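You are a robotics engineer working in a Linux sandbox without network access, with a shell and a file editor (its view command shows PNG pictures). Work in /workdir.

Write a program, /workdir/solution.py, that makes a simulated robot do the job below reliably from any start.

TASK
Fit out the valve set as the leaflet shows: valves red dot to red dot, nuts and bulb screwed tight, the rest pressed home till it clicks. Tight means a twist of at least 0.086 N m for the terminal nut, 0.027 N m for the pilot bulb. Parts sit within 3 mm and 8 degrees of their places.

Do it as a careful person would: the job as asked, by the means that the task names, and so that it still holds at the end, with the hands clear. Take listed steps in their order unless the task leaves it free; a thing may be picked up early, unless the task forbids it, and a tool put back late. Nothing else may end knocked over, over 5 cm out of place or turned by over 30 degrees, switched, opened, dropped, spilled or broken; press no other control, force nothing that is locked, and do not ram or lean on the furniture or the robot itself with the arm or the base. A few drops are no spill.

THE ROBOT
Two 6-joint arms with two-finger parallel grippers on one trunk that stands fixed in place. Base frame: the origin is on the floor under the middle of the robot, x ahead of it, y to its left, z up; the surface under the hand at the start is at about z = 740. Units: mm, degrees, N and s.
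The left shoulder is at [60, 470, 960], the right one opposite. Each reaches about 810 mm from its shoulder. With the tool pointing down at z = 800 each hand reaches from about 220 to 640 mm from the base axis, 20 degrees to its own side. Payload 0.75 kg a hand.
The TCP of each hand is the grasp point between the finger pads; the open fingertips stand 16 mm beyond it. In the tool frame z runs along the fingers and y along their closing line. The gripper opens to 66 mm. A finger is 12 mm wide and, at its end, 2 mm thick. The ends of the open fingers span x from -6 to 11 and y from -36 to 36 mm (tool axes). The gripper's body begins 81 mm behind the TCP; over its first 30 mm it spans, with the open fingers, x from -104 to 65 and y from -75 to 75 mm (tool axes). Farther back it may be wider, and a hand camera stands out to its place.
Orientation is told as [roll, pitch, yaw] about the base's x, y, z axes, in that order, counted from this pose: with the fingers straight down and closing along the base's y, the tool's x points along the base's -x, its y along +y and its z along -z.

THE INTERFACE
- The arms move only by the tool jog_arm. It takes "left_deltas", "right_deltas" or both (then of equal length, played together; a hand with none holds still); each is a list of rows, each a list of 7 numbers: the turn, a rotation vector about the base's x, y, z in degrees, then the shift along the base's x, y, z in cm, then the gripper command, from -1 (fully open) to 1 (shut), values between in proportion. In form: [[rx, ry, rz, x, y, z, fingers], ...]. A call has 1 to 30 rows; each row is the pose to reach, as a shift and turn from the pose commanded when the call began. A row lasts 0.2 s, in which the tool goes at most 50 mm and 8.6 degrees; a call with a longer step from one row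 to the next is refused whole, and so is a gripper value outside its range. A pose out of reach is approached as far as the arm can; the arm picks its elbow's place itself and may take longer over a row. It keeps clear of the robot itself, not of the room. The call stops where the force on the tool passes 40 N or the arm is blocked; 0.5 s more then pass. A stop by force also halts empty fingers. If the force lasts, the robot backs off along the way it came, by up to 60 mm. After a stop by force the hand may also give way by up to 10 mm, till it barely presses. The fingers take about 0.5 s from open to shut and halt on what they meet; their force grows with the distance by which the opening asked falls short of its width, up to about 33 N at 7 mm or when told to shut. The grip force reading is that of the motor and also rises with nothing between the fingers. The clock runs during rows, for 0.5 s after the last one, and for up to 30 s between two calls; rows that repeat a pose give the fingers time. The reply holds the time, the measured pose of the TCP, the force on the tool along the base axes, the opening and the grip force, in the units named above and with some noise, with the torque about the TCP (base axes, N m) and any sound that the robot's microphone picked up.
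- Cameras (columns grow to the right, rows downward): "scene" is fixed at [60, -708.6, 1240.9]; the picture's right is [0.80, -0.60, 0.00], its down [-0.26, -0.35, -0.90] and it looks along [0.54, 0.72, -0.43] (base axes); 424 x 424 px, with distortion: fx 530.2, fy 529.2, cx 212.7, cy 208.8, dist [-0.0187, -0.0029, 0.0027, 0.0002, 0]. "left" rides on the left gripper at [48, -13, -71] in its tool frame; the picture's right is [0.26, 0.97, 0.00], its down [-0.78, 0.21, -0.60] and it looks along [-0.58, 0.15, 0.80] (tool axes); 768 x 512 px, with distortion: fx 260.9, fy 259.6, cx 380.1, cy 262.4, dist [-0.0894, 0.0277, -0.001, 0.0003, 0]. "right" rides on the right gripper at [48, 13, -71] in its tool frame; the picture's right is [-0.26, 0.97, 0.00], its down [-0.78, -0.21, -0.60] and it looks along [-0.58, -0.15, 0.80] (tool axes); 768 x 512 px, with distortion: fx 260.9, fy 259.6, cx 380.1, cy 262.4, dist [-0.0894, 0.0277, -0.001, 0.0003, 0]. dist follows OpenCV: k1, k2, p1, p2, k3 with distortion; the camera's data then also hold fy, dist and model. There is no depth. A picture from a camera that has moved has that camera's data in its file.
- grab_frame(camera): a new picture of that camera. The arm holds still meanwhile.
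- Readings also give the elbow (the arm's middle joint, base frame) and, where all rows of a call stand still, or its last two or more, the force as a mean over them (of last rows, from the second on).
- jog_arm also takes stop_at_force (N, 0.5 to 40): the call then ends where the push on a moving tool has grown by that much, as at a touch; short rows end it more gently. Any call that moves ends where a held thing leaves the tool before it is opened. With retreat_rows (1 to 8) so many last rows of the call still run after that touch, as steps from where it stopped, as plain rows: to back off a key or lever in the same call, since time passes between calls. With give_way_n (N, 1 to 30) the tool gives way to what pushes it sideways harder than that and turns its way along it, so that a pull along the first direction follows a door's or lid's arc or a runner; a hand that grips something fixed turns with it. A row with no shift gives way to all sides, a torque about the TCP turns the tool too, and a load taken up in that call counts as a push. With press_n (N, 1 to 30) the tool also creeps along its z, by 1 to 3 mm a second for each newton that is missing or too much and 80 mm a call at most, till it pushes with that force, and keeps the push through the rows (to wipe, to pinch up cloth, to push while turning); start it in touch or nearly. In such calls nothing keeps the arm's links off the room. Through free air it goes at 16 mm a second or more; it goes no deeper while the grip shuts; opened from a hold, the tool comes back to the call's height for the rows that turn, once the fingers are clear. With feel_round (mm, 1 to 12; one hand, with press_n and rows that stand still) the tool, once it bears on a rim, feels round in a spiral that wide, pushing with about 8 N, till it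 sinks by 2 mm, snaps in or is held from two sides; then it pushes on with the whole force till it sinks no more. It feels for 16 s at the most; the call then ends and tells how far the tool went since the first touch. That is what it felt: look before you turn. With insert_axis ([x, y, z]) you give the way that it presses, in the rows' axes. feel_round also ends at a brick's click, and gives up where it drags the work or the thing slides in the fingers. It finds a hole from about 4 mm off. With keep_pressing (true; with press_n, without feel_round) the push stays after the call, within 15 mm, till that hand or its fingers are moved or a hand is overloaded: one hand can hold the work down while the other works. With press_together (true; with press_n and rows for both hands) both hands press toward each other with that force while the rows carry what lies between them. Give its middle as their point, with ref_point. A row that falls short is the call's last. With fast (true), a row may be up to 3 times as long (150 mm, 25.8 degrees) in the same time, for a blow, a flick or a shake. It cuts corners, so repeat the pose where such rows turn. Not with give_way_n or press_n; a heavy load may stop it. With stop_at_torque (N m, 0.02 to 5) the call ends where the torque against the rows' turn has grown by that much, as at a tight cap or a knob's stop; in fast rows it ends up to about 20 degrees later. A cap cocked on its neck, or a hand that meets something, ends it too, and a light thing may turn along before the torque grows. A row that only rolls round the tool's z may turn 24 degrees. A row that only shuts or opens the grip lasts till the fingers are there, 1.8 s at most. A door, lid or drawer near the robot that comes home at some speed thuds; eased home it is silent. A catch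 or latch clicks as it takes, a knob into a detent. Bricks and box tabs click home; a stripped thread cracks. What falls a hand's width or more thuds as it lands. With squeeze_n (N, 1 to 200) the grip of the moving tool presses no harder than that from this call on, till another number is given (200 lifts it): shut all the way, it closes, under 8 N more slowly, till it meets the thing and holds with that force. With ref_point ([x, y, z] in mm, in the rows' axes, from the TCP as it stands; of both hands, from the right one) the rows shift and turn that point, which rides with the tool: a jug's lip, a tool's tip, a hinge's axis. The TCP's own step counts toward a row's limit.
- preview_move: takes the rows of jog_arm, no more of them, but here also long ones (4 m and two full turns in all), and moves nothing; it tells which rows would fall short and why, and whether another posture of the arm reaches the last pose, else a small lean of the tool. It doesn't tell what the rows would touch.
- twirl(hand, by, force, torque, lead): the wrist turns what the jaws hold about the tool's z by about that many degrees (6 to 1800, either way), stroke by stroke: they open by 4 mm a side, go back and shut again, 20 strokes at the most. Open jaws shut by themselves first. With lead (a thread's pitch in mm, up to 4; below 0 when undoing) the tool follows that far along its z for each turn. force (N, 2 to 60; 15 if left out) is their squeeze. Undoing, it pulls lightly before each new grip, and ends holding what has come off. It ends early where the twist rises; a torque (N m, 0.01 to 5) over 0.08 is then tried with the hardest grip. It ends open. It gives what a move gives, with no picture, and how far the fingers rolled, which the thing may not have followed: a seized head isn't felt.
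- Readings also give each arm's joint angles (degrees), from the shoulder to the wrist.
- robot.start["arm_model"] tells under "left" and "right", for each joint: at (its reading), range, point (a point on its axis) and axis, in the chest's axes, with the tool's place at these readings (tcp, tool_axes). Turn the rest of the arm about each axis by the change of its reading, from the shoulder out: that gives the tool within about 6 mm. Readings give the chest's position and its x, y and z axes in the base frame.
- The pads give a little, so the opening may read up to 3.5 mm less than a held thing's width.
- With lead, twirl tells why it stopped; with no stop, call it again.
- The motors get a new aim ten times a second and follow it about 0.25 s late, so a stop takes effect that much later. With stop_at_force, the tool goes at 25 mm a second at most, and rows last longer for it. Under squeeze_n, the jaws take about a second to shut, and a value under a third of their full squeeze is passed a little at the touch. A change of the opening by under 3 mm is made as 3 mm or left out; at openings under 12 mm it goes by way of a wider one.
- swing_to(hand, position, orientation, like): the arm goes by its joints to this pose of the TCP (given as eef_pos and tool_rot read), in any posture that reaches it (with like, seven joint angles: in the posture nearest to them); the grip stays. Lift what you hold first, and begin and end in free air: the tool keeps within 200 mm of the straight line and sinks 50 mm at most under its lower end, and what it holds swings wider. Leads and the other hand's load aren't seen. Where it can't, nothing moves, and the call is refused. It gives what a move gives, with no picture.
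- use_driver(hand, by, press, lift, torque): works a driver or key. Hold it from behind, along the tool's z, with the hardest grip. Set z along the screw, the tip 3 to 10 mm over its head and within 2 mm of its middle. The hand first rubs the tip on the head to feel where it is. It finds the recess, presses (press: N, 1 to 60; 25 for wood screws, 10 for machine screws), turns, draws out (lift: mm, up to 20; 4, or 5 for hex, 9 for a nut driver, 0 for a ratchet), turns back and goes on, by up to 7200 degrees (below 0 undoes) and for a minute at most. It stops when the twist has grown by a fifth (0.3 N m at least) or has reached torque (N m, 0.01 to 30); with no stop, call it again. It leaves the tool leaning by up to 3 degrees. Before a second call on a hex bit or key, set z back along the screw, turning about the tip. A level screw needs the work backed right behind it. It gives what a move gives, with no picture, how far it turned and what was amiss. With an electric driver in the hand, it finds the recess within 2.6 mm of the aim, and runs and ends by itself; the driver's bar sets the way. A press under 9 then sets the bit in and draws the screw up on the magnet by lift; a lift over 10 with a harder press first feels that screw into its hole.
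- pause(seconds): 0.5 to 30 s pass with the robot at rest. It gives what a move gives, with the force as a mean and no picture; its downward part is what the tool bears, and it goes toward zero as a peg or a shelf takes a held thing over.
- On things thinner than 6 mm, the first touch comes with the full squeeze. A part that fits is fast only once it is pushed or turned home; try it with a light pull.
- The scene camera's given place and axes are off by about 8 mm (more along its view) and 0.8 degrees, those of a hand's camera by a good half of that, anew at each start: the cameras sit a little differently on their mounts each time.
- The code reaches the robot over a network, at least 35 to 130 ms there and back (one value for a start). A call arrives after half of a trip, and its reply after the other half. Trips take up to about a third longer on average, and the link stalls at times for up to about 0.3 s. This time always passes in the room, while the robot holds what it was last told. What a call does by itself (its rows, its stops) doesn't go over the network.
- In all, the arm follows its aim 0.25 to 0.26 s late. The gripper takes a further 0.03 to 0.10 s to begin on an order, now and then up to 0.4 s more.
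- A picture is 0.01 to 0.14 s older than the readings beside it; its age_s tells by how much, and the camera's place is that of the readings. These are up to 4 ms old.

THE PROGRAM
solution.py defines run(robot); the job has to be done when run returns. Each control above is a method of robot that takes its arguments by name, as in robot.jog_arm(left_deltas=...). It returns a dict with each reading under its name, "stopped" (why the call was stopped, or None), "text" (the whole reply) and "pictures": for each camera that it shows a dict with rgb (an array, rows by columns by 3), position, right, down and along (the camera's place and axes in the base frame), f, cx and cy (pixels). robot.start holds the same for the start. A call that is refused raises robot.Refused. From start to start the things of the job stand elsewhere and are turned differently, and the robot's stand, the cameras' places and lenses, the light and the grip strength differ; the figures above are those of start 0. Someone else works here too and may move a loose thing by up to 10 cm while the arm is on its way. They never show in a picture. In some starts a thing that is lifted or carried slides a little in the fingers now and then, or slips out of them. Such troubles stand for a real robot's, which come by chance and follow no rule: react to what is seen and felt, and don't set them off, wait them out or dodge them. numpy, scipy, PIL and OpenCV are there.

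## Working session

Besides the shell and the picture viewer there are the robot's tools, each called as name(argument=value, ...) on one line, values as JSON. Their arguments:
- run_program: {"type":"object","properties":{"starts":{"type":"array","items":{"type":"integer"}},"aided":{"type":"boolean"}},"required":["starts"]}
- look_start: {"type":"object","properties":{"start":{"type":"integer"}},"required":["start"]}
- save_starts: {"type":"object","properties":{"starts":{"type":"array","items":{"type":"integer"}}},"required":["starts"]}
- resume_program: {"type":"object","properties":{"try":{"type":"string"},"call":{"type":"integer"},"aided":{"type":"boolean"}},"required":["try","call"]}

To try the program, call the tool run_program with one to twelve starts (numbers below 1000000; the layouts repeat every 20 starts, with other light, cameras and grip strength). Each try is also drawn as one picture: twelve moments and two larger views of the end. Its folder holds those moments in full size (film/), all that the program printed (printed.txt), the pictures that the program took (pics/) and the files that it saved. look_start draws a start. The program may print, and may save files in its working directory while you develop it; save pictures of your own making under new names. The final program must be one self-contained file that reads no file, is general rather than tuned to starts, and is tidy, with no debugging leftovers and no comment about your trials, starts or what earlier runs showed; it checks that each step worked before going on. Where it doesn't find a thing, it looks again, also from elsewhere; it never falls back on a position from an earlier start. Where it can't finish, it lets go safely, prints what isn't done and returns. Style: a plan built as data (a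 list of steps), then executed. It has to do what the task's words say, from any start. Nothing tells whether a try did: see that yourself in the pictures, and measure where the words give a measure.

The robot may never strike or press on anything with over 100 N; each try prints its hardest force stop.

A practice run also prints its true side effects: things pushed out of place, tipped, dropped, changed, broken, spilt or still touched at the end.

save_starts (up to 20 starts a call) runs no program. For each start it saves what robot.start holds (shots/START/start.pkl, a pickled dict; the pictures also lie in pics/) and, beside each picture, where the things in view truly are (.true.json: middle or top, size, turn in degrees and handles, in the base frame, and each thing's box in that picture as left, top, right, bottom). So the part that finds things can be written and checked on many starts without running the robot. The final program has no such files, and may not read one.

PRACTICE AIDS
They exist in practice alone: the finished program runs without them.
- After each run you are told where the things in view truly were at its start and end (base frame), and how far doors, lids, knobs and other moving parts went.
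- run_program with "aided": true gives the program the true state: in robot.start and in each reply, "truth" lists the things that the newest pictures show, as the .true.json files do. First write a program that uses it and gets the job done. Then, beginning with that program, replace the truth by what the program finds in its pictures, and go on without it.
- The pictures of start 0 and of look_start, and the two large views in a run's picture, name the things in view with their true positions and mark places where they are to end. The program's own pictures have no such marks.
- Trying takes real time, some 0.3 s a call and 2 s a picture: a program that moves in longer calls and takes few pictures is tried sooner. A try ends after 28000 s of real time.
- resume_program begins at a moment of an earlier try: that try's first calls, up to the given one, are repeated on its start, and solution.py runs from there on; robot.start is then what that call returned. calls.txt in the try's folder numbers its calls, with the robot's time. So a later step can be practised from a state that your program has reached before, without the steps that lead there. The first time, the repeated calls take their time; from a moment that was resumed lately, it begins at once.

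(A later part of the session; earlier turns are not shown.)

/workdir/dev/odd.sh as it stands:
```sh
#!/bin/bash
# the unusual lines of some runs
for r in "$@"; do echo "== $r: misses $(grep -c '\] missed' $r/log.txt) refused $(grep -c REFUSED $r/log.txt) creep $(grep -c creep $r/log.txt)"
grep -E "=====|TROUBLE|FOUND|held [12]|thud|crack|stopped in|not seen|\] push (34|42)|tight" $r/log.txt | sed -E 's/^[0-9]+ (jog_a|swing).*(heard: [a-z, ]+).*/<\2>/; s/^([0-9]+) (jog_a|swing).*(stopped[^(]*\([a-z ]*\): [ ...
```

```bash
cd /workdir; dev/odd.sh runs/017_start* 2>&1 | cut -c1-150 | head -150
```

```text
== runs/017_start304: misses 3 refused 1 creep 13
  second valve: [833] held 2 depth -1.56 change [-4.71 -0.36 -6.01 3.12 -5.83 -1.99]
  second valve: [852] push 34 1.21 [-4.9 4.4 28.9]
  second valve: [854] push 42 1.14 [ 1.9 -1.5 37.9]
  second valve:855 <stopped in row 3 (left hand): the force on the tool passed its limit at 40 N >
  second valve: [857] TROUBLE the second valve does not click home
  second valve: [863] FOUND second valve case [550.93 23.06 793.52] tilt 4.75 moved 3.86
== runs/017_start305: misses 4 refused 1 creep 5
  second valve: [829] held 2 depth -1.80 change [-1.78 -0.65 -0.66 4.38 -3.28 -2.68]
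  second valve: [847] push 34 2.86 [-0.9 1.3 29.9]
  second valve: [849] push 42 2.57 [ 0.4 0.3 35.9]
  second valve:850 <stopped in row 3 (left hand): the force on the tool passed its limit at 40 N >
  second valve: [852] TROUBLE the second valve does not click home
  second valve: [856] FOUND second valve case [425.4 87.29 819.47] tilt 85.50 moved 147.82
  second valve: [856] TROUBLE the second valve is out of reach
  second valve: [860] FOUND second valve case [411.46 67.89 805.84] tilt 82.93 moved 27.50
  second valve: [865] TROUBLE the second valve does not stand as it did
  second valve: [869] FOUND second valve case [566.03 31.71 794.1 ] tilt 6.14 moved 146.97
  second valve: [897] held 2 depth -0.13 change [-4.7 -0.43 -7.99 3.14 -6.45 -1.11]
  second valve: [916] push 34 0.89 [ 3.3 -2.9 30.4]
  second valve: [918] push 42 0.79 [ 5.2 -4. 38.4]
  second valve:919 <stopped in row 3 (left hand): the force on the tool passed its limit at 40 N >
  second valve: [921] TROUBLE the second valve does not click home
  second valve: [925] FOUND second valve case [554.86 38.68 792.88] tilt 4.97 moved 1.01
  second valve: [939] push 34 1.15 [ 3.6 -1.9 30.5]
  second valve: [941] push 42 1.15 [ 2.9 -2.3 35.8]
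  second valve:943 <stopped in row 3 (left hand): the force on the tool passed its limit at 43 N >
  second valve: [945] TROUBLE the second valve does not click home
  second valve: [949] FOUND second valve case [555.56 38.56 792.32] tilt 5.27 moved 0.89
== runs/017_start306: misses 2 refused 0 creep 8
== runs/017_start307: misses 8 refused 0 creep 13
  blue valve: [1098] held 2 depth -0.45 change [-2.17 0.78 -1. -4.79 -3.43 2.94]
  blue valve: [1116] push 34 5.20 [ 2.5 0.5 30.6]
  blue valve: [1118] push 42 4.69 [-1.7 -2.1 37.8]
  blue valve:1119 <stopped in row 3 (right hand): the force on the tool passed its limit at 41 N >
  blue valve: [1121] TROUBLE the blue valve does not click home
  blue valve: [1125] FOUND blue valve case [627. -96.56 795.67] tilt 6.15 moved 3.66
  first valve: [1185] held 2 depth -1.57 change [-2.26 -0.55 -1.27 3.56 -6.21 -3.46]
== runs/017_start308: misses 0 refused 0 creep 1
  third valve: [875] held 1 depth -1.23 change [-5.49 -0.44 -7.05 1.88 -7.29 -0.81]
  third valve: [894] push 34 1.45 [-4.1 -3.5 27.2]
  third valve: [896] push 42 0.95 [-3.1 -3. 34.1]
  third valve:898 <stopped in row 3 (right hand): the force on the tool passed its limit at 41 N >
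  third valve: [900] TROUBLE the third valve does not click home
  third valve: [908] FOUND third valve case [605.15 -38.22 792.96] tilt 2.42 moved 3.34
  third valve: [922] push 34 1.00 [-2.2 -1.3 27.3]
  third valve: [924] push 42 0.80 [ 1.7 -0.5 35.3]
  third valve:925 <stopped in row 3 (right hand): the force on the tool passed its limit at 41 N >
  third valve: [927] TROUBLE the third valve does not click home
  third valve: [931] FOUND third valve None [ 719.63 -165.58 739.47] tilt 6.75 moved 179.36
  third valve: [940] TROUBLE the fingers did not close on the third valve
  third valve: [946] FOUND third valve case [605.21 -37.54 793.64] tilt 5.54 moved 184.52
  third valve: [961] push 34 0.84 [ 2.4 0.2 28.1]
  third valve: [963] push 42 0.73 [ 4. 2.7 37.1]
  third valve:964 <stopped in row 3 (right hand): the force on the tool passed its limit at 40 N >
  third valve: [966] TROUBLE the third valve does not click home
  third valve: [970] FOUND third valve None [ 722.61 -157.17 739.3 ] tilt 2.00 moved 176.19
  third valve: [974] TROUBLE the third valve does not stand as it did
  third valve: [978] FOUND third valve None [ 768.06 -157.13 754.1 ] tilt 85.37 moved 34.75
  third valve: [978] TROUBLE the third valve is out of reach
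  third valve: [982] FOUND third valve None [ 778.94 -157.97 739.58] tilt 2.44 moved 18.17
  third valve: [982] TROUBLE the third valve is out of reach
== runs/017_start309: misses 4 refused 1 creep 0
  right wheel: [603] held 1 depth -0.96 change [ 3.17 -0.12 6.1 0.17 4.13 -0.08]
  green coil: [664] held 1 depth 1.09 change [ 2.79 -0.47 9.5 -0.02 0.2 1.26]
  red coil: [729] held 1 depth -3.04 change [ 0.94 -0.92 4.31 -1.08 -0.27 -0.13]
  red coil: [735] held 1 depth 2.91 change [ 0.1 0.66 3.17 -0.65 0.02 -2.05]
== runs/017_start310: misses 4 refused 2 creep 2
  blue valve: [956] held 2 depth -1.59 change [-2.02 0.74 -0.64 -4.93 -2.14 3.17]
== runs/017_start311: misses 0 refused 0 creep 0
  resistor : [62] push 34 -1.22 [ 2.6 3.3 30.5]
  resistor : [64] push 42 -1.50 [-1.7 -1.4 37.6]
  resistor :65 <stopped in row 3 (right hand): the force on the tool passed its limit at 40 N >
  resistor : [67] TROUBLE the resistor does not click home
  resistor : [71] FOUND resistor board [ 478.93 -248.85 747.43] tilt 1.70 moved 231.11
  resistor : [74] TROUBLE the resistor is not where it was
  resistor : [78] FOUND resistor board [ 546.54 -295.36 748.06] tilt 0.14 moved 81.96
  resistor : [86] TROUBLE the fingers did not close on the resistor
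  resistor : [91] FOUND resistor case [562.34 -40.89 796.35] tilt 1.61 moved 260.65
  resistor : [104] push 34 -0.99 [-1.3 -0.5 32.2]
  resistor : [106] push 42 -1.10 [ 2.5 1.1 37. ]
  resistor :107 <stopped in row 3 (right hand): the force on the tool passed its limit at 40 N >
  resistor : [109] TROUBLE the resistor does not click home
  resistor : [113] FOUND resistor case [ 517.95 -165.7 792.83] tilt 0.33 moved 132.54
  resistor : [121] TROUBLE the fingers did not close on the resistor
  resistor : [126] FOUND resistor board [ 527.57 -257.88 747.86] tilt 1.93 moved 108.32
  resistor : [126] TROUBLE the resistor is out of reach
  resistor : [130] FOUND resistor case [562.29 -38.64 795.71] tilt 0.94 moved 227.07
  resistor : [143] push 34 -1.19 [ 0.5 1.1 30.1]
  resistor : [145] push 42 -1.59 [ 3.8 5.9 37.2]
  resistor :146 <stopped in row 3 (right hand): the force on the tool passed its limit at 41 N >
  resistor : [148] TROUBLE the resistor does not click home
== runs/017_start312: misses 7 refused 1 creep 2
  right knob: [654] held 1 depth 0.04 change [ 1.07 0.15 2.54 -0.4 2.65 0.17]
  left wheel: [739] push 34 12.83 [-2.2 2.5 28.8]
  left wheel: [741] push 42 12.83 [-0.1 0.6 37.2]
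  left wheel:742 <stopped in row 3 (left hand): the force on the tool passed its limit at 40 N >
  left wheel: [744] TROUBLE the left wheel does not click home
  left wheel: [750] FOUND left wheel case [459.16 54.18 792.62] tilt 1.73 moved 80.79
  left wheel: [753] TROUBLE the left wheel is not where it was
  left wheel: [757] FOUND left wheel case [531.37 123.82 793.69] tilt 2.12 moved 100.31
  left wheel: [760] TROUBLE the left wheel does not stand as it did
  left wheel: [764] FOUND left wheel case [522.3 110.07 791.91] tilt 4.12 moved 5.90
  left wheel: [774] held 1 depth 1.34 change [-1.33 0.17 -4.12 -0.28 1.55 -0.18]
== runs/017_start313: misses 25 refused 3 creep 10
  right wheel: [700] TROUBLE the right wheel does not click home
  right wheel: [704] FOUND right wheel case [454.66 76.12 793.93] tilt 3.46 moved 13.15
  red coil: [842] held 1 depth -1.26 change [ 0.8 -0.83 5.38 -0.79 1.58 -1.23]
  red coil: [848] held 1 depth 3.25 change [ 1.17 0.26 6.33 0.01 -7.65 -0.74]
  red coil: [864] held 2 depth 0.85 change [ 1.36 -0.76 -4.22 1.3 1.43 3.42]
  red coil: [914] TROUBLE the red coil does not go in
  red coil: [933] FOUND red coil rack [495.69 297.94 747.81] tilt 5.60 moved 7.67
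  red coil:941 <stopped in row 4 (left hand): the held thing left the tool>
  red coil: [941] TROUBLE the red coil has left the fingers
  red coil: [946] FOUND red coil rack [509.3 299.82 747.91] tilt 1.42 moved 16.76
  second valve: [1035] held 2 depth -2.46 change [-3.34 -0.85 -1.87 4.62 -3.65 -3.63]
  second valve: [1054] push 34 1.67 [ 0.1 -0.9 30. ]
  second valve: [1056] push 42 1.19 [ 0.4 -1.1 38.5]
  second valve:1057 <stopped in row 3 (left hand): the force on the tool passed its limit at 42 N >
  second valve: [1059] TROUBLE the second valve does not click home
  second valve: [1063] FOUND second valve case [582.53 55.9 793.69] tilt 1.49 moved 4.79
  second valve: [1092] held 2 depth 0.83 change [ -4. -1.01 1.31 1.09 -21.82 0.49]
  second valve: [1110] push 34 5.08 [-4. 1.8 29.7]
  second valve: [1112] push 42 4.71 [ 3.1 -2.5 38.7]
  second valve:1113 <stopped in row 3 (left hand): the force on the tool passed its limit at 41 N >
  second valve: [1115] TROUBLE the second valve does not click home
  second valve: [1119] FOUND second valve case [577.58 63.8 794.11] tilt 1.83 moved 6.53
  second valve: [1124] TROUBLE the second valve does not stand as it did
  second valve: [1128] FOUND second valve case [576.35 58.24 795.29] tilt 7.53 moved 1.90
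== runs/017_start315: misses 2 refused 2 creep 1
== runs/017_start316: misses 12 refused 1 creep 4
  pilot bulb: [57] held 1 depth 6.05 change [-1.12 -0.36 4.03 -1.76 -1.12 -0.04]
  pilot bulb: [59] held 1 depth 0.59 change [ 0.85 0.34 -3.77 0.17 -0.89 0.02]
  second valve: [858] held 2 depth 0.32 change [-1.7 0.51 -3.67 -3.1 -4.42 2.56]
  second valve: [876] push 34 1.28 [-4.8 4.6 29.1]
  blue valve: [916] held 2 depth 0.03 change [-0.09 -0.81 -2.01 4.36 0.3 -0.71]
```

```bash
cd /workdir; wc -l src/* dev/debug.py; ls runs | tail -20; cat src/80_fitter.py
```

```text
    99 src/00_head.py
   209 src/10_shape.py
   218 src/20_picture.py
   161 src/30_models.py
   181 src/40_arm.py
   204 src/50_world.py
   185 src/60_planner.py
   154 src/70_hands.py
   114 src/75_seeker.py
   326 src/80_fitter.py
    85 src/90_plan.py
    76 dev/debug.py
  2012 total
014_start37
015_start22
015_start28
015_start37
016_start200
016_start201
016_start203
016_start217
017_start304
017_start305
017_start306
017_start307
017_start308
017_start309
017_start310
017_start311
017_start312
017_start313
017_start315
017_start316
# ----------------------------------------------------------------------------------------
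# The actions that a step of the plan is made of. Each one checks its own result and does
# only what is still wanting, so that a step can be begun again after a trouble.
# ----------------------------------------------------------------------------------------
ATTEMPTS, TOUCHES = 7, 15


class Probing:
    """Where a hole may be, counted from where it is seen, after the touches that have missed it."""

    def __init__(self):
        self.places = np.indices((21, 21)).reshape(2, -1).T / 2 - 5
        self.chance = self.bell((0, 0), 0.9) + 0.04 * self.bell((0, 0), 2.2)

    def bell(self, middle, width):
        return np.exp(-0.5 * ((self.places - middle) ** 2).sum(1) / width ** 2)

    def missed(self, place):
        self.chance *= 1 - 0.8 * self.bell(place, 0.85)

    def best(self):
        return np.r_[max(self.places, key=lambda place: self.chance @ self.bell(place, 0.9)), 0]


class Fitter(Seeker):
    grasp = None                        # by which the held part was taken
    source = None                       # where it was taken from: its parent and its pose on that

    def __init__(self, world, plan):
        super().__init__(world)
        self.plan = plan

    def seat(self, step):
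        return self.world.pose(self.case) @ step.place

    def offset(self, step):
        """By how much the middle of the step's part is off its place."""
        part = self.world.parts[step.name]
        at, middle = inverse(self.seat(step)) @ self.world.pose(part), part.kind.top / 2 * UP
        note('STATE', at[:3, 3], 'tilt', at[:2, 2] / RAD, 'yaw', heading(at[:, 0]))
        return carry(at, middle) - middle

    def seated(self, step):
        """Whether the part stands free on or in its socket."""
        part, off = self.world.parts[step.name], self.offset(step)
        return (part.parent is self.case and norm(off[:2]) < 3.5 and off[2] < part.kind.caught + 1.5
                and angle_between(self.world.pose(part)[:3, 2], UP) < 12)

    def pick(self, part, grasp):
        world, arm, kind = self.world, grasp.arm, part.kind
        goal = lambda: world.pose(part) @ grasp.pick
        tallest = max(world.pose(p)[2, 3] + p.kind.top for p in world.parts.values() if p.parent is part.parent)
        self.use(arm)
        arm.open(kind.width + kind.room)
        self.travel(arm, above(goal(), max(26, tallest + 12 - carry(goal(), FINGERTIPS)[2])))
        self.check_neighbours(arm, self.sight(arm, part), part)
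        self.glide(arm, above(goal(), 16))
        self.sight(arm, part)
        if self.settle(arm, goal(), FINGERTIPS)[2] > 4.5:
            raise Trouble(f'the fingers did not get down beside the {part.name}')
        arm.open(0, squeeze_n=kind.squeeze)
        note('closed', arm.width)
        if not -4.5 < arm.width - kind.width < 1.5:
            part.mirages.append(carry(world.pose(part), kind.top / 2 * UP))
            raise Trouble(f'the fingers did not close on the {part.name}')
        self.grasp, self.source, self.depth_error = grasp, (part.parent, part.at), 0.0
        world.attach(part, arm)
        part.at = shifted(part.at, (0, -carry(part.at, kind.top / 2 * UP)[1], 0)) @ grasp.pick @ inverse(grasp.place)
        arm.held = part
        self.rise(arm, 28)
        self.look_at_held(arm, self.source[0] or self.case)

    def lower(self, arm, stand, place, entry, caught):
        """Lowers the held part to a pose on a stand or the table, feeling for the hole; tells whether it went in."""
        world, part, probing, drift, rim = self.world, arm.held, Probing(), np.zeros(3), entry + 1
        there = lambda: world.pose(stand) @ place if stand else place
        goal = lambda shift: self.planner.within_reach(arm, shifted(there(), shift) @ inverse(part.at), part.at[:3, 3])
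        self.travel(arm, above(there(), entry + 28) @ inverse(part.at))
        self.look_at_held(arm, stand or self.case)
        for count in range(TOUCHES):
            probe = probing.best()
            self.glide(arm, goal(probe + (entry + 9) * UP - drift))
            if count % 3 == 0:
                self.look_at_held(arm, stand or self.case)
            landing = probe
            for aimed in (*np.arange(entry + 5.5, 0.5, -3.5), -1.5):
                self.glide(arm, goal(probe + aimed * UP - drift))
                foot = (world.pose(part) - there())[:3, 3]
                note('FOOT', aimed, foot, 'probe', probe[:2], 'drift', drift)
                if aimed > entry:
                    landing = foot
                    drift = np.clip(drift + 0.6 * (foot - probe - aimed * UP) * [1, 1, 0], -3, 3)
                elif foot[2] > aimed + 2.6:
                    break
            if foot[2] < caught + rim - entry - 1 and norm(foot[:2]) < 6:
                return True
            note('missed', foot)
            probing.missed((landing + foot)[:2] / 2)
            rim += 0.5 * np.clip(foot[2] - rim, 0, 3)
        return False

    def let_go(self, arm, parent, at):
        part, arm.held = arm.held, None
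        self.world.attach(part, parent, at)
        arm.relax()
        arm.open(part.kind.width + part.kind.room)

    def set_down(self, arm, stand, place):
        """Sets the held part down on the table or back where it came from."""
        part, depth = arm.held, arm.held.kind.sunk if stand else 0
        went_in = self.lower(arm, stand, place, depth + 1, max(3.5, depth - 4))
        at = self.world.pose(stand) @ place if stand else place
        self.let_go(arm, stand, shifted(at, (self.world.pose(part) - at)[:3, 3] * [1, 1, 0]))
        part.lost = not went_in
        self.rise(arm, 35)

    def put_back(self, arm):
        parent, at = self.source
        self.set_down(arm, parent, at @ self.grasp.pick @ inverse(self.grasp.place))

    def find(self, step):
        part = self.world.parts[step.name]
        return self.seek(part, [self.world.pose(part), self.seat(step),
                                self.world.pose(self.world.stands[step.stand]) @ pose(step.store)])

    def fetch(self, step):
        """Takes the part up so that it can be fitted, standing it on the table once if that is easier."""
        part, planner = self.world.parts[step.name], self.planner
        if part.lost and not self.find(step):
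            raise Trouble(f'the {part.name} was not found')
        if self.arm.held or self.seated(step):
            return
        part.home = False
        grasp = planner.grasp(part, self.world.pose(part), self.seat(step))
        if part.kind.stands and (grasp is None or grasp.cost > 8 and part.parent):
            detour = planner.by_way_of_table(part, self.world.pose(part), self.seat(step), grasp.cost - 3 if grasp else 60)
            if detour:
                note('via table', detour[0].arm.side, detour[0].cost)
                self.pick(part, detour[0])
                self.set_down(detour[0].arm, None, detour[1])
                grasp = planner.grasp(part, self.world.pose(part), self.seat(step))
        if grasp is None:
            raise Trouble(f'the {part.name} is out of reach')
        note('grasp', grasp.arm.side, grasp.cost, -np.arcsin(grasp.place[2, 0]) / RAD, grasp.stroke)
        self.pick(part, grasp)

    def insert(self, step):
        """Lowers the part into its socket or onto its post, as far as it goes freely."""
        self.arm.sounds = ''
        if self.arm.held and not self.lower(self.arm, self.case, step.place, step.kind.entry, step.kind.caught):
            raise BadGrip(f'the {step.name} does not go in')

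    def lay(self, step):
        if self.arm.held:
            self.let_go(self.arm, self.case, self.seat(step))
            self.rise(self.arm, 30)

    def push(self, arm, tool, point, most):
        """Pushes straight down, harder and harder, until it clicks or that point of the tool sinks past its place."""
        for force in range(10, most + 1, 4):
            height = (carry(self.world.tool(arm), point) - carry(tool, point))[2]
            note('push', force, height, arm.force)
            if arm.clicked() or height < -4:
                break
            if arm.bear_down(self.world.joints(arm, above(tool, height - 0.5)), point, force):
                break

    def press(self, step):
        """Presses the part home till it clicks: in the grip, or else with the fingertips from above."""
        part, arm = self.world.parts[step.name], self.arm
        if arm.held:
            tool = self.planner.within_reach(arm, self.seat(step) @ inverse(part.at), part.at[:3, 3])
            self.push(arm, tool, carry(part.at, part.kind.top / 2 * UP), 30)
            part.home = arm.clicked()
            note('pressed', self.offset(step), arm.sounds)
            if not part.home:
                arm.relax()
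                self.look_at_held(arm, self.case)
                if self.offset(step)[2] > part.kind.caught:
                    raise Trouble(f'the {part.name} is not in its socket')
            self.lay(step)
        if not part.home:
            self.press_from_above(step)

    def press_from_above(self, step):
        part = self.world.parts[step.name]
        arm, opening, tool, point = self.planner.fingertips_on(part, self.seat(step))
        self.use(arm)
        self.travel(arm, above(self.seat(step) @ tool, 28))
        arm.open(opening)
        arm.sounds = ''
        self.look(arm, self.case, without=part)
        tool = self.seat(step) @ tool
        self.settle(arm, above(tool, part.kind.caught + 3), point)
        for height in np.arange(part.kind.caught - 1, -2, -3):
            self.glide(arm, above(tool, height))
            if (carry(self.world.tool(arm), point) - carry(tool, point))[2] > height + 2:
                break
        self.push(arm, tool, point, 46)
        part.home = arm.clicked()
        arm.relax()
        self.rise(arm, 30)
        if not part.home:
            raise Trouble(f'the {part.name} does not click home')

    def seen_seated(self, step, doubts):
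        """Where the part is seen to sit, in the frame of its seat."""
        part = self.world.parts[step.name]
        picture = self.look(self.arm, self.case, without=part)
        support, at = self.fit_part(self.arm, picture, part, self.world.pose(part), [np.diag(doubts)])
        at = inverse(self.seat(step)) @ at
        if support < 0.2 or norm(at[:2, 3]) > 4:
            raise Trouble(f'the {part.name} is not seen in its place')
        return at

    def confirm(self, step):
        at = self.seen_seated(step, (0.7, 0.7, 1.5, 1, 1, 1.5))
        note('SEATED', twist_between(pose(), at))

    def stroke(self, step, squeeze):
        """Turns the part clockwise with that squeeze, or the bare fingers with none; returns the twist at the end."""
        arm, grasp, kind = self.arm, self.grasp, step.kind
        if squeeze:
            arm.open(0, squeeze_n=squeeze)
            if arm.width < kind.width - 5:
                raise Trouble(f'the fingers did not close on the {step.name}')
        self.swivel(arm, self.seat(step), grasp.place, -grasp.stroke, push=1.5, rest=0)
        twist = arm.twist_about(self.seat(step)[:3, 3] + (arm.told - self.world.tool(arm))[:3, 3])
        note('stroke', squeeze, 'twist', twist, 'tz', arm.torque[2], 'w', arm.width)
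        if squeeze:
            arm.open(kind.width + kind.room)
        self.swivel(arm, self.seat(step), grasp.place, 0)
        return twist

    def reach_round(self, step):
        """Brings the open fingers round a part that stands on its thread."""
        part, seat = self.world.parts[step.name], self.seat(step)
        if self.arm.held:
            self.swivel(self.arm, above(seat, self.offset(step)[2]), inverse(part.at), -self.grasp.stroke, push=4)
            self.let_go(self.arm, self.case, above(seat, self.offset(step)[2]))
            self.swivel(self.arm, seat, self.grasp.place, 0)
            return
        self.grasp = self.planner.grasp(part, seat, seat)
        if self.grasp is None:
            raise Trouble(f'the {part.name} is out of reach')
        self.use(self.grasp.arm)
        self.arm.open(part.kind.width + part.kind.room)
        self.travel(self.arm, above(seat @ self.grasp.place, 30))
        self.look(self.arm, self.case, without=part)
        self.settle(self.arm, self.seat(step) @ self.grasp.place, FINGERTIPS)

    def screw(self, step):
        """Screws the part down stroke by stroke, until the twist has stayed over the tight mark three times."""
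        part, kind = self.world.parts[step.name], step.kind
        if part.home:
            return
        self.reach_round(step)
        idle, twists = np.mean([self.stroke(step, 0) for _ in range(3)]), []
        for count in range(int(kind.turning / self.grasp.stroke) + 8):
            if count % 2 == 0 or twists:
                height = self.seen_seated(step, (0.5, 0.5, 2, 1.5, 1.5, 1.5))[2, 3]
                self.world.attach(part, self.case, above(self.seat(step), height))
                note('HEIGHT', count, height, 'idle', idle)
            firm = height < 1.5 and (twists or count % 3 == 0)
            twist = self.stroke(step, kind.last_squeeze if firm else kind.squeeze) - idle
            twists = twists + [twist * bool(firm)] if twist > 0.045 and height < 1.5 else []
            part.home = len(twists) >= 3 and min(twists[-3:]) > 0 and np.mean(twists[-3:]) > kind.twist + 0.01
            if part.home:
                note('tight', count, np.array(twists))
                break
        self.rise(self.arm, 30)
        if not part.home:
            raise Trouble(f'the {part.name} does not come tight')

    def get_clear(self):
        """Lets go of what the hand grips without carrying it, and lifts the hand."""
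        arm = self.arm
        arm.relax()
        for part in self.world.parts.values():
            if part.parent is arm and part is not arm.held:
                at = self.world.pose(part)
                self.world.attach(part, None, above(at, TABLE - at[2, 3]))
        if not arm.held and arm.fingers == 1:
            arm.open(arm.width + 10)
        if self.world.tool(arm)[2, 3] < 930:
            self.rise(arm, 35)

    def recover(self, step, trouble):
        """Clears the hand after a trouble, and has the parts looked for whose places are in doubt."""
        self.get_clear()
        if self.arm.held and isinstance(trouble, BadGrip):
            self.put_back(self.arm)
        if not self.arm.held:
            self.world.parts[step.name].lost = True
            for other in self.plan:
                part = self.world.parts[other.name]
                if other is not step and part.lost and part.searches == 0:
                    self.find(other)

    def carry_out(self, step):
        trouble = None
        for _ in range(ATTEMPTS):
            try:
                if trouble:
                    self.recover(step, trouble)
                for action in step.actions:
                    getattr(self, action)(step)
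                return
            except Trouble as new:
                trouble = new
                print(f'{step.name}: {trouble}')
                note('TROUBLE', trouble)
        raise trouble

    def withdraw(self):
        """Puts down what is still held, and takes both hands away from the work."""
        for _ in range(3):
            try:
                self.get_clear()
                if self.arm.held:
                    self.put_back(self.arm)
                for arm in self.world.arms.values():
                    self.stand_by(arm)
                return
            except Trouble as trouble:
                print(f'withdrawing: {trouble}')
```

```bash
cd /workdir; cat src/00_head.py src/30_models.py src/40_arm.py
```

```text
import functools
import itertools
from dataclasses import dataclass, field, replace

import cv2
import numpy as np
from scipy.spatial import ConvexHull
from scipy.spatial.transform import Rotation

cv2.setNumThreads(1)

# ----------------------------------------------------------------------------------------
# Poses: 4 x 4 matrices in mm. A twist is (shift in mm, rotation vector in degrees).
# ----------------------------------------------------------------------------------------
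RAD = np.pi / 180
UP = np.array([0.0, 0.0, 1.0])
TABLE = 740.0


def turn(vector):
    return cv2.Rodrigues(np.asarray(vector, float) * RAD)[0]


def turn_of(matrix):
    return Rotation.from_matrix(matrix).as_rotvec(degrees=True)


def rx(angle):
    return turn((angle, 0, 0))


def ry(angle):
    return turn((0, angle, 0))


def rz(angle):
    return turn((0, 0, angle))


def pose(place=(0, 0, 0), axes=None):
    result = np.eye(4)
    result[:3, 3] = place
    if axes is not None:
        result[:3, :3] = axes
    return result


def inverse(a):
    return pose(-a[:3, :3].T @ a[:3, 3], a[:3, :3].T)


def carry(a, points):
    return np.asarray(points) @ a[:3, :3].T + a[:3, 3]


def twisted(a, twist):
    """The pose a, moved by a twist in its own axes."""
    return a @ pose(twist[:3], turn(twist[3:]))


def twist_between(a, b):
    step = inverse(a) @ b
    return np.r_[step[:3, 3], turn_of(step[:3, :3])]


def skew(v):
    return np.array([[0, -v[2], v[1]], [v[2], 0, -v[0]], [-v[1], v[0], 0]])


def adjoint(a):
    """Takes a twist in the frame a to the same motion told in a's parent frame."""
    axes = a[:3, :3]
    return np.block([[axes, skew(a[:3, 3]) @ axes * RAD], [np.zeros((3, 3)), axes]])


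def shifted(a, shift):
    return pose(shift) @ a


def norm(v):
    return float(np.linalg.norm(v))


def unit(v):
    return v / np.maximum(np.linalg.norm(v, axis=-1, keepdims=True), 1e-9)


def wrap(angle, period=360.0):
    return (angle + period / 2) % period - period / 2


def heading(v):
    return np.arctan2(v[1], v[0]) / RAD


def angle_between(a, b):
    return np.arccos(np.clip(unit(a) @ unit(b), -1, 1)) / RAD


# ----------------------------------------------------------------------------------------
# The things of the job. Each one's frame lies in the middle of its underside, z up.
# A colour is red, green, blue and how far it can be relied on.
# ----------------------------------------------------------------------------------------
BENCH, BEECH, WALNUT = (155, 120, 92, 0.5), (198, 148, 98, 1), (75, 40, 28, 0.6)
MAROON, BLACK, CHARCOAL, HOLE = (78, 46, 43, 0.6), (38, 37, 39, 0.8), (28, 27, 30, 1), (12, 12, 12, 1)
NICKEL, BRASS, COPPER, MIRROR = (185, 180, 175, 0.8), (200, 150, 55, 0.7), (175, 80, 42, 0.8), (130, 110, 90, 0)
CHINA, IVORY, OPAL, BAKELITE = (205, 195, 185, 1), (205, 190, 165, 1), (220, 208, 200, 1), (50, 42, 38, 0.8)
RED, ORANGE, BLUE = (215, 60, 55, 1), (215, 100, 50, 1), (70, 90, 170, 0.8)
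GREEN, YELLOW, CRIMSON = (50, 115, 65, 1), (185, 155, 55, 1), (150, 45, 45, 1)

PANEL = 52.3
VALVE_PINS = ((-8, 0), (8, 0), (0, 11), (0, -7))


def around(middle, half):
    return middle - half, middle + half


def case_shape():
    shape, sockets = Shape(), PANEL + 13
    shape.box((-154, 154), (-99, 99), (0, 12), WALNUT, gap=12, rounded=3)
    shape.hull(list(itertools.product((-147, 147), (-92, 92), (12, PANEL - 3))), WALNUT)
    shape.box((-145.1, 145.1), (-90.4, 90.4), (PANEL - 3, PANEL), MAROON, gap=6, rounded=3, foot=False)
    for place in itertools.product((-140, 140), (-84.4, 84.4)):
        shape.disc(place, 2.6, PANEL + 0.5, NICKEL)
    for x in (-108, -36, 36, 108):
        shape.box(around(x, 19.1), (37.8, 79.9), (PANEL, sockets), BLACK, rounded=3, gap=3)
        for dx, dy in VALVE_PINS:
            shape.disc((x + dx, 60.3 + dy), 4.03, sockets, NICKEL)
        shape.disc((x, 42.5), 2.9, sockets, RED)
    for x in (-120, -74, -28, 78):
        shape.box(around(x, 8.15), around(2, 17.15), (PANEL, sockets), BLACK, rounded=2, gap=3)
        for y in around(2, 9):
            shape.disc((x, y), 4.03, sockets, NICKEL)
    for x in around(26, 16.5):
        shape.box(around(x, 3), around(2, 6.56), (PANEL, PANEL + 3.7), BRASS)
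        for y in around(2, 7.93):
            shape.box(around(x, 3), around(y, 1.37), (PANEL, PANEL + 10), BRASS)
    shape.lathe((124, 2), [(11.1, PANEL), (11.1, PANEL + 2.6)], CHINA)
    shape.lathe((124, 2), [(8.45, PANEL + 2.6), (8.45, PANEL + 12.7)], BRASS)
    for place, top in (((-115, -58), 21.5), ((-57, -58), 21.5), ((-4, -60), 13.75), ((34, -60), 13.75)):
        shape.lathe(place, [(8.05, PANEL), (8.05, PANEL + 1.9)], NICKEL, [1])
        shape.lathe(place, [(2.9, PANEL + 1.9), (2.9, PANEL + top - 2), (2.06, PANEL + top)], BRASS, [0, 2])
    for place in ((80, -60), (126, -60)):
        shape.lathe(place, [(8, PANEL), (8, PANEL + 11.6)], BRASS)
        shape.lathe(place, [(2.48, PANEL + 11.6), (2.48, PANEL + 21.8), (1.6, PANEL + 22.8)], BRASS, [2])
    return shape.done()


def board_shape():
    shape = Shape().box((-59.7, 59.9), (-121.9, 126.8), (0, 8), BEECH, gap=4)
    shape.lathe((34, -19), [(11.05, 8), (11.05, 17.4)], BEECH, [1])
    for side in (-1, 1):
        shape.box(around(32.1 + side * 7.5, 4.45), around(31, 23), (8, 21.3), BEECH, gap=4)
        shape.box(around(-25.9, 20), around(30.9 + side * 7.75, 1.95), (8, 10.6), BEECH, gap=4, foot=False)
        for y in around(-19, 9):
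            shape.box(around(-26 + side * 14, 4.75), around(y, 2.9), (8, 15.6), BEECH, gap=4, foot=False)
    return shape.done()


def rack_shape():
    shape = Shape().box((-63.1, 57.1), (-125.1, 125.1), (0, 8), BEECH, gap=6)
    for x in ((-63.1, -38.9), (-27.2, 14), (35.7, 57.1)):
        shape.box(x, (-125.1, 125.1), (8, 18.8), BEECH, gap=4, foot=False)
    return shape.done()


def resistor_shape():
    shape, frame = Shape(), pose((0, 0, 6), ry(90))
    shape.lathe(frame, [(6.08, -13.9), (6.08, 13.9)], ORANGE, [])
    for ends in ((-21.1, -13.9), (13.9, 21.1)):
        shape.lathe(frame, [(5.95, z) for z in ends], NICKEL)
    return shape.done()


def bulb_shape():
    dome = [(8 * np.cos(a * RAD), 25.5 + 6 * np.sin(a * RAD)) for a in (0, 22, 45, 68, 85)]
    shape = Shape().lathe((0, 0), [(3.9, 0), (5.1, 1.3), (5.1, 12.5)], BRASS, [])
    return shape.lathe((0, 0), [(4.9, 12.5), (8, 16.1)] + dome, OPAL, []).done()


def strap_shape():
    shape, across = Shape(), (-6.05, 6.05)
    shape.box((-10.2, 10.2), across, (7.7, 9.1), COPPER, foot=False)
    for side in (-1, 1):
        shape.lathe((23 * side, 0), [(8.05, 0.8), (8.05, 1.6)], COPPER, [1], outline=False)
        shape.disc((23 * side, 0), 2.78, 1.6, (90, 65, 45, 0.3))
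        shape.box(around(15.2 * side, 5), across, (0.8, 1.6), COPPER, foot=False)
        slope = ((10.2, 1.6), (8.7, 0.8), (10.2, 9.1), (8.7, 7.7))
        riser = shape.hull([(side * x, y, z) for x, z in slope for y in across], COPPER)
        for y in across:
            shape.line((10.2 * side, y, 1.6), (10.2 * side, y, 9.1), riser)
    return shape.done()


def nut_shape():
    return Shape().lathe((0, 0), [(9.35, 0), (9.35, 11.25)], BRASS).disc((0, 0), 2.68, 11.25, HOLE).done()


def knob_shape():
    return Shape().lathe((0, 0), [(10.4, 0), (10.4, 13.85), (8.05, 17.2)], IVORY).done()


def wheel_shape():
    profile = [(24.25, 0), (24.25, 0.5), (14, 4.5), (14.1, 4.5), (14.15, 16.1), (12.45, 19.5)]
    return Shape().lathe((0, 0), profile, BLACK, [1, 5]).done()


def condenser_shape():
    shape = Shape().box((-8, 8), (-17, 17), (12.8, 44.9), IVORY, rounded=2)
    shape.box((-8.1, 8.1), (-17.1, 17.1), (33.3, 36.45), BLACK, rounded=2)
    for y in (-9, 9):
        shape.lathe((0, y), [(2, 0), (2, 12.8)], NICKEL, [0])
    return shape.done()


def coil_shape(colour):
    shape, frame = Shape(), pose((0, 0, 52), ry(90))
    shape.lathe(frame, [(25, -6.9), (25, 6.9)], colour)
    shape.lathe(frame, [(13.2, -7), (13.2, 7)], BAKELITE, outline=False)
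    shape.box((-7, 7), (-15.6, 15.6), (12.2, 29.1), BAKELITE)
    for y in (-9, 9):
        shape.lathe((0, y), [(2, 0), (2, 12.2)], NICKEL, [0])
    return shape.done()


def valve_shape(colour):
    shape = Shape().lathe((0, 0), [(14.5, 12), (14.5, 36.5)], MIRROR)
    shape.lathe((0, 0), [(14.4, 36.5), (14.85, 43.6), (18.85, 56.15), (20.05, 69.2), (15.35, 79.4), (10.8, 83.4)],
                colour, [])
    shape.lathe((0, 0), [(2, 83.4), (1, 87)], colour, [], outline=False)
    shape.disc(pose((0, -10.47, 83.5), rx(23.5)), 2.77, 0.3, RED).disc(pose((0, -14.5, 23.1), rx(90)), 2.74, 0.1, RED)
    for place in VALVE_PINS:
        shape.lathe(place, [(1.8, 0), (1.8, 12)], NICKEL, [0])
    return shape.done()


def finger_corners(side, width):
    """In the tool's frame: the corners of a finger's inner face, and those of its back."""
    inner = [(x, side * (width / 2 + 0.1 * (16.2 - z)), z)
             for x, z in ((7.93, 16.45), (-1.98, 16.55), (-29.44, -59), (18.64, -59), (18.64, -38))]
    back = [(x, side * (width / 2 + y), z)
            for x, y, z in ((7.93, 1.8, 16.45), (-1.98, 1.8, 16.55), (-29.44, 25, -59), (19.72, 25, -59),
                            (19.72, 28.7, -44))]
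    return np.array(inner), np.array(back)


def jaws_shape(width):
    shape = Shape()
    for side in (-1, 1):
        inner, back = finger_corners(side, width)
        finger = shape.hull(np.r_[inner, back], CHARCOAL)
        for a, b, part, gap, trim in ((inner[1], inner[2], 0.85, 1, 1.5), (back[0], back[4], 0.85, 1, 1.5),
                                      (inner[0], inner[1], 1, 1, 1), (inner[0], inner[4], 0.8, 2, 1)):
            shape.line(a, a + part * (b - a), finger, gap, trim)
        shape.lathe(pose((16.26, side * width / 2, -49.04), rx(-90 * side)), [(10.49, 7.5), (10.49, 26.19)],
                    CHARCOAL, [1], gap=0.7, outline=False)
        shape.hull([(x, side * (width / 2 + y), z) for x in (-17, 21) for y in (8, 26) for z in (-59, -75)], CHARCOAL)
    return shape.done()
# ----------------------------------------------------------------------------------------
# The arms, as their readings tell them
# ----------------------------------------------------------------------------------------
DOWN = np.diag([-1.0, 1.0, -1.0])
UPPER_ARM, FOREARM, HAND = np.array([59.55, 0, 300]), 300.0, 199.75
CAMERA = np.array([48.1, -12.7, -70.8])                      # on the left gripper, in the tool's frame
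JOINT_RANGE = np.array([[-165, -100, 10, -165, -100, -160], [165, 69.5, 172, 165, 120, 162]])
STIFFNESS = np.array([75, 260, 260, 75, 80, 11]) * RAD       # N m for a degree between aim and joint


class Trouble(Exception):
    """A step did not go as it should."""


class BadGrip(Trouble):
    """The part cannot be fitted the way it is held."""


class Arm:
    def __init__(self, robot, side):
        self.robot, self.side = robot, side
        self.sign = 1 if side == 'left' else -1
        self.shoulder = np.array([60.0, 470.0 * self.sign, 960.0])
        self.senses = np.array([-1, 1, 1, -1, 1, -1]) if side == 'left' else np.ones(6)
        self.read(robot.start)
        seen = inverse(self.told) @ Picture(robot.start['pictures'][side]).told
        self.mount = self.told_mount = pose(CAMERA * [1, self.sign, 1], seen[:3, :3])
        self.aim, self.offsets = self.joints, []
        self.fingers, self.held, self.sounds = 1 - self.width / 33, None, ''

    def chain(self, q):
        """The tool's pose at these joint angles, with each joint's axis and a point on it."""
        upper = rz(q[0]) @ ry(q[1])
        fore = upper @ ry(q[2])
        rolled = fore @ rz(q[3])
        axes = rolled @ ry(q[4]) @ rz(q[5])
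        elbow = self.shoulder + upper @ UPPER_ARM
        wrist = elbow + fore[:, 2] * FOREARM
        return (pose(wrist + axes[:, 2] * HAND, axes),
                np.array([UP, upper[:, 1], upper[:, 1], fore[:, 2], rolled[:, 1], axes[:, 2]]),
                np.array([self.shoulder, self.shoulder, elbow, wrist, wrist, wrist]))

    def forward(self, q):
        return self.chain(q)[0]

    def jacobian(self, q, point):
        """The shift of a point on the tool and the tool's turn (base axes) for a degree of each joint."""
        _, axes, pivots = self.chain(q)
        return np.c_[np.cross(axes, point - pivots) * RAD, axes].T

    def stretch(self, tool):
        return norm(tool[:3, 3] - HAND * tool[:3, 2] - self.shoulder)

    def solve(self, tool, near):
        """The joint angles for a pose, elbow up, with the wrist posture that is nearer to near."""
        wrist = tool[:3, 3] - HAND * tool[:3, 2] - self.shoulder
        upper, length = norm(UPPER_ARM), norm(wrist)
        crank = np.arctan2(UPPER_ARM[0], UPPER_ARM[2]) / RAD
        lift, bend = np.arccos(np.clip([(upper ** 2 + length ** 2 - FOREARM ** 2) / (2 * upper * length),
                                        (length ** 2 - upper ** 2 - FOREARM ** 2) / (2 * upper * FOREARM)], -1, 1)) / RAD
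        q = np.array([heading(wrist), angle_between(wrist, UP) - lift - crank, bend + crank, 0, 0, 0])
        rest = (rz(q[0]) @ ry(q[1] + q[2])).T @ tool[:3, :3]
        q[3:] = heading(rest[:, 2]), angle_between(rest[:, 2], UP), heading((-rest[2, 0], rest[2, 1]))
        both = wrap(np.array([q, q * [1, 1, 1, 1, -1, 1] + [0, 0, 0, 180, 0, 180]]))
        return both[abs(both - near).sum(1).argmin()]

    def read(self, reply):
        get = lambda name: np.array(reply[f'{self.side}_{name}'], float)
        self.joints = get('joint angles')[[0, 1, 3, 4, 5, 6]] * self.senses
        self.width, self.force = float(get('grip_width')), get('ft_force')
        self.torque = get('wrist_torque')
        self.settle_reading(pose(get('eef_pos'),
                                 Rotation.from_euler('xyz', get('tool_rot'), degrees=True).as_matrix() @ DOWN))

    def settle_reading(self, told):
        """Brings the rounded joint angles into line with the told pose."""
        own = self.forward(self.joints)
        slope = self.jacobian(self.joints, own[:3, 3])
        miss = np.r_[told[:3, 3] - own[:3, 3], turn_of(told[:3, :3] @ own[:3, :3].T)]
        self.joints = self.joints + np.linalg.solve(slope.T @ slope + 0.5 * np.eye(6), slope.T @ miss)
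        self.told = self.forward(self.joints)

    def take_picture(self):
        """A picture tells the arm's pose more finely than a reply does, but with a steady offset."""
        picture = Picture(self.robot.grab_frame(camera=self.side)['pictures'][self.side])
        tool = picture.told @ inverse(self.told_mount)
        self.offsets.append((self.told - tool)[:3, 3])
        self.settle_reading(shifted(tool, np.median(self.offsets, axis=0)))
        return picture

    def order(self, control, aim, **arguments):
        """Gives an order that ends at aim and takes in the reply; returns why the arm stopped, if it did."""
        try:
            reply = control(**arguments)
        except self.robot.Refused as refusal:
            raise Trouble(f'the {self.side} arm refused a move: {refusal}') from refusal
        self.read(reply)
        self.aim = self.joints - self.lag(self.joints, 0) if reply['stopped'] else aim
        self.sounds += ' '.join(line for line in reply['text'].lower().splitlines() if line.startswith('heard'))
        if self.held and self.width < 0.55 * self.held.kind.width:
            part, self.held = self.held, None
            raise Trouble(f'the {part.name} has left the fingers')
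        return reply['stopped']

    def send(self, aims, **options):
        """Plays one row for each set of joint aims; returns why the arm stopped, if it did."""
        for first in range(0, len(aims), 30):
            start, rows = self.forward(self.aim), []
            for aim in aims[first:first + 30]:
                tool = self.forward(aim)
                rows.append([*turn_of(tool[:3, :3] @ start[:3, :3].T).tolist(),
                             *((tool - start)[:3, 3] / 10).tolist(), float(self.fingers)])
            stopped = self.order(self.robot.jog_arm, aim, **{self.side + '_deltas': rows}, **options)
            if stopped:
                return stopped

    def swing(self, q):
        """Goes by the joints, which also makes the aim known exactly; where that is refused, goes by rows."""
        aim = q - self.lag(q, np.sign(q - self.joints) * (abs(q - self.joints) > 2))
        tool = self.forward(aim)
        angles = Rotation.from_matrix(tool[:3, :3] @ DOWN).as_euler('xyz', degrees=True)
        try:
            return self.order(self.robot.swing_to, aim, hand=self.side, position=tool[:3, 3].tolist(),
                              orientation=angles.tolist(), like=np.insert(aim * self.senses, 2, 0).tolist())
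        except Trouble as trouble:
            if not trouble.__cause__:
                raise
        return self.trace(np.linspace(self.joints, q, 2 + int(abs(q - self.joints).max() / 4))[1:])

    def lag(self, q, way):
        """Where the joints come to rest, counted from their aim, after moving that way (-1, 0 or 1)."""
        tool = self.forward(q)
        lever = norm((carry(tool, (0, 0, -100)) - self.shoulder)[:2]) / 500
        sag = np.array([0, 1.22 * lever, 0.57, 0, 0.03, 0])
        return sag - way * np.array([0.27, 0.32 + 0.45 * lever, 0.33, 0.08, 0.08, 0.22])

    def trace(self, path, push=0.0, rest=2):
        """Moves the joints themselves along a path, aiming beyond it by what they will trail; may push down."""
        ends = [self.lag(self.joints, way) for way in (1, -1)]
        way = np.clip((ends[1] + ends[0] - 2 * (self.joints - self.aim)) / (ends[1] - ends[0]), -1, 1)
        before, aims = self.joints, []
        for q in path:
            share = np.clip((q - before) / 0.15, -1, 1)
            way = way + abs(share) * (np.sign(share) - way)
            before = np.where(abs(share) == 1, q, before)
            aims.append(q - self.lag(q, way) + self.yielding(q, (0, 0, 0), push))
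        return self.send(self.spaced(aims) + aims[-1:] * rest)

    def spaced(self, aims):
        """The same way in steps that are short enough for a row."""
        result, last = [], self.aim
        for aim in aims:
            step = twist_between(self.forward(last), self.forward(aim))
            count = int(max(norm(step[:3]) / 40, norm(step[3:]) / 7.5)) + 1
            result += [last + (aim - last) * (k + 1) / count for k in range(count)]
            last = aim
        return result

    def yielding(self, q, point, push):
        """How far beyond q the joints are to aim for that point of the tool to push down with this force."""
        return -push * self.jacobian(q, carry(self.forward(q), point))[2] / RAD / 1000 / STIFFNESS

    def bear_down(self, q, point, push):
        aim = q - self.lag(q, np.array([0, 1, 0, 0, 0, 0])) + self.yielding(q, point, push)
        return self.send(self.spaced([(self.aim + aim) / 2, aim, aim]))

    def relax(self):
        """Aims the joints at where they are, so that the hand stays put when it lets go."""
        aim = self.joints - self.lag(self.joints, 0)
        return self.send(self.spaced([(self.aim + aim) / 2, aim]))

    def twist_about(self, point):
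        """The torque on the tool about the upright through a point, in N m."""
        return self.torque[2] + np.cross(self.told[:3, 3] - point, self.force)[2] / 1000

    def clicked(self):
        return 'snap' in self.sounds or 'click' in self.sounds

    def open(self, width, **options):
        self.fingers = float(np.clip(1 - width / 33, -1, 1))
        return self.send([self.aim], **options)
```

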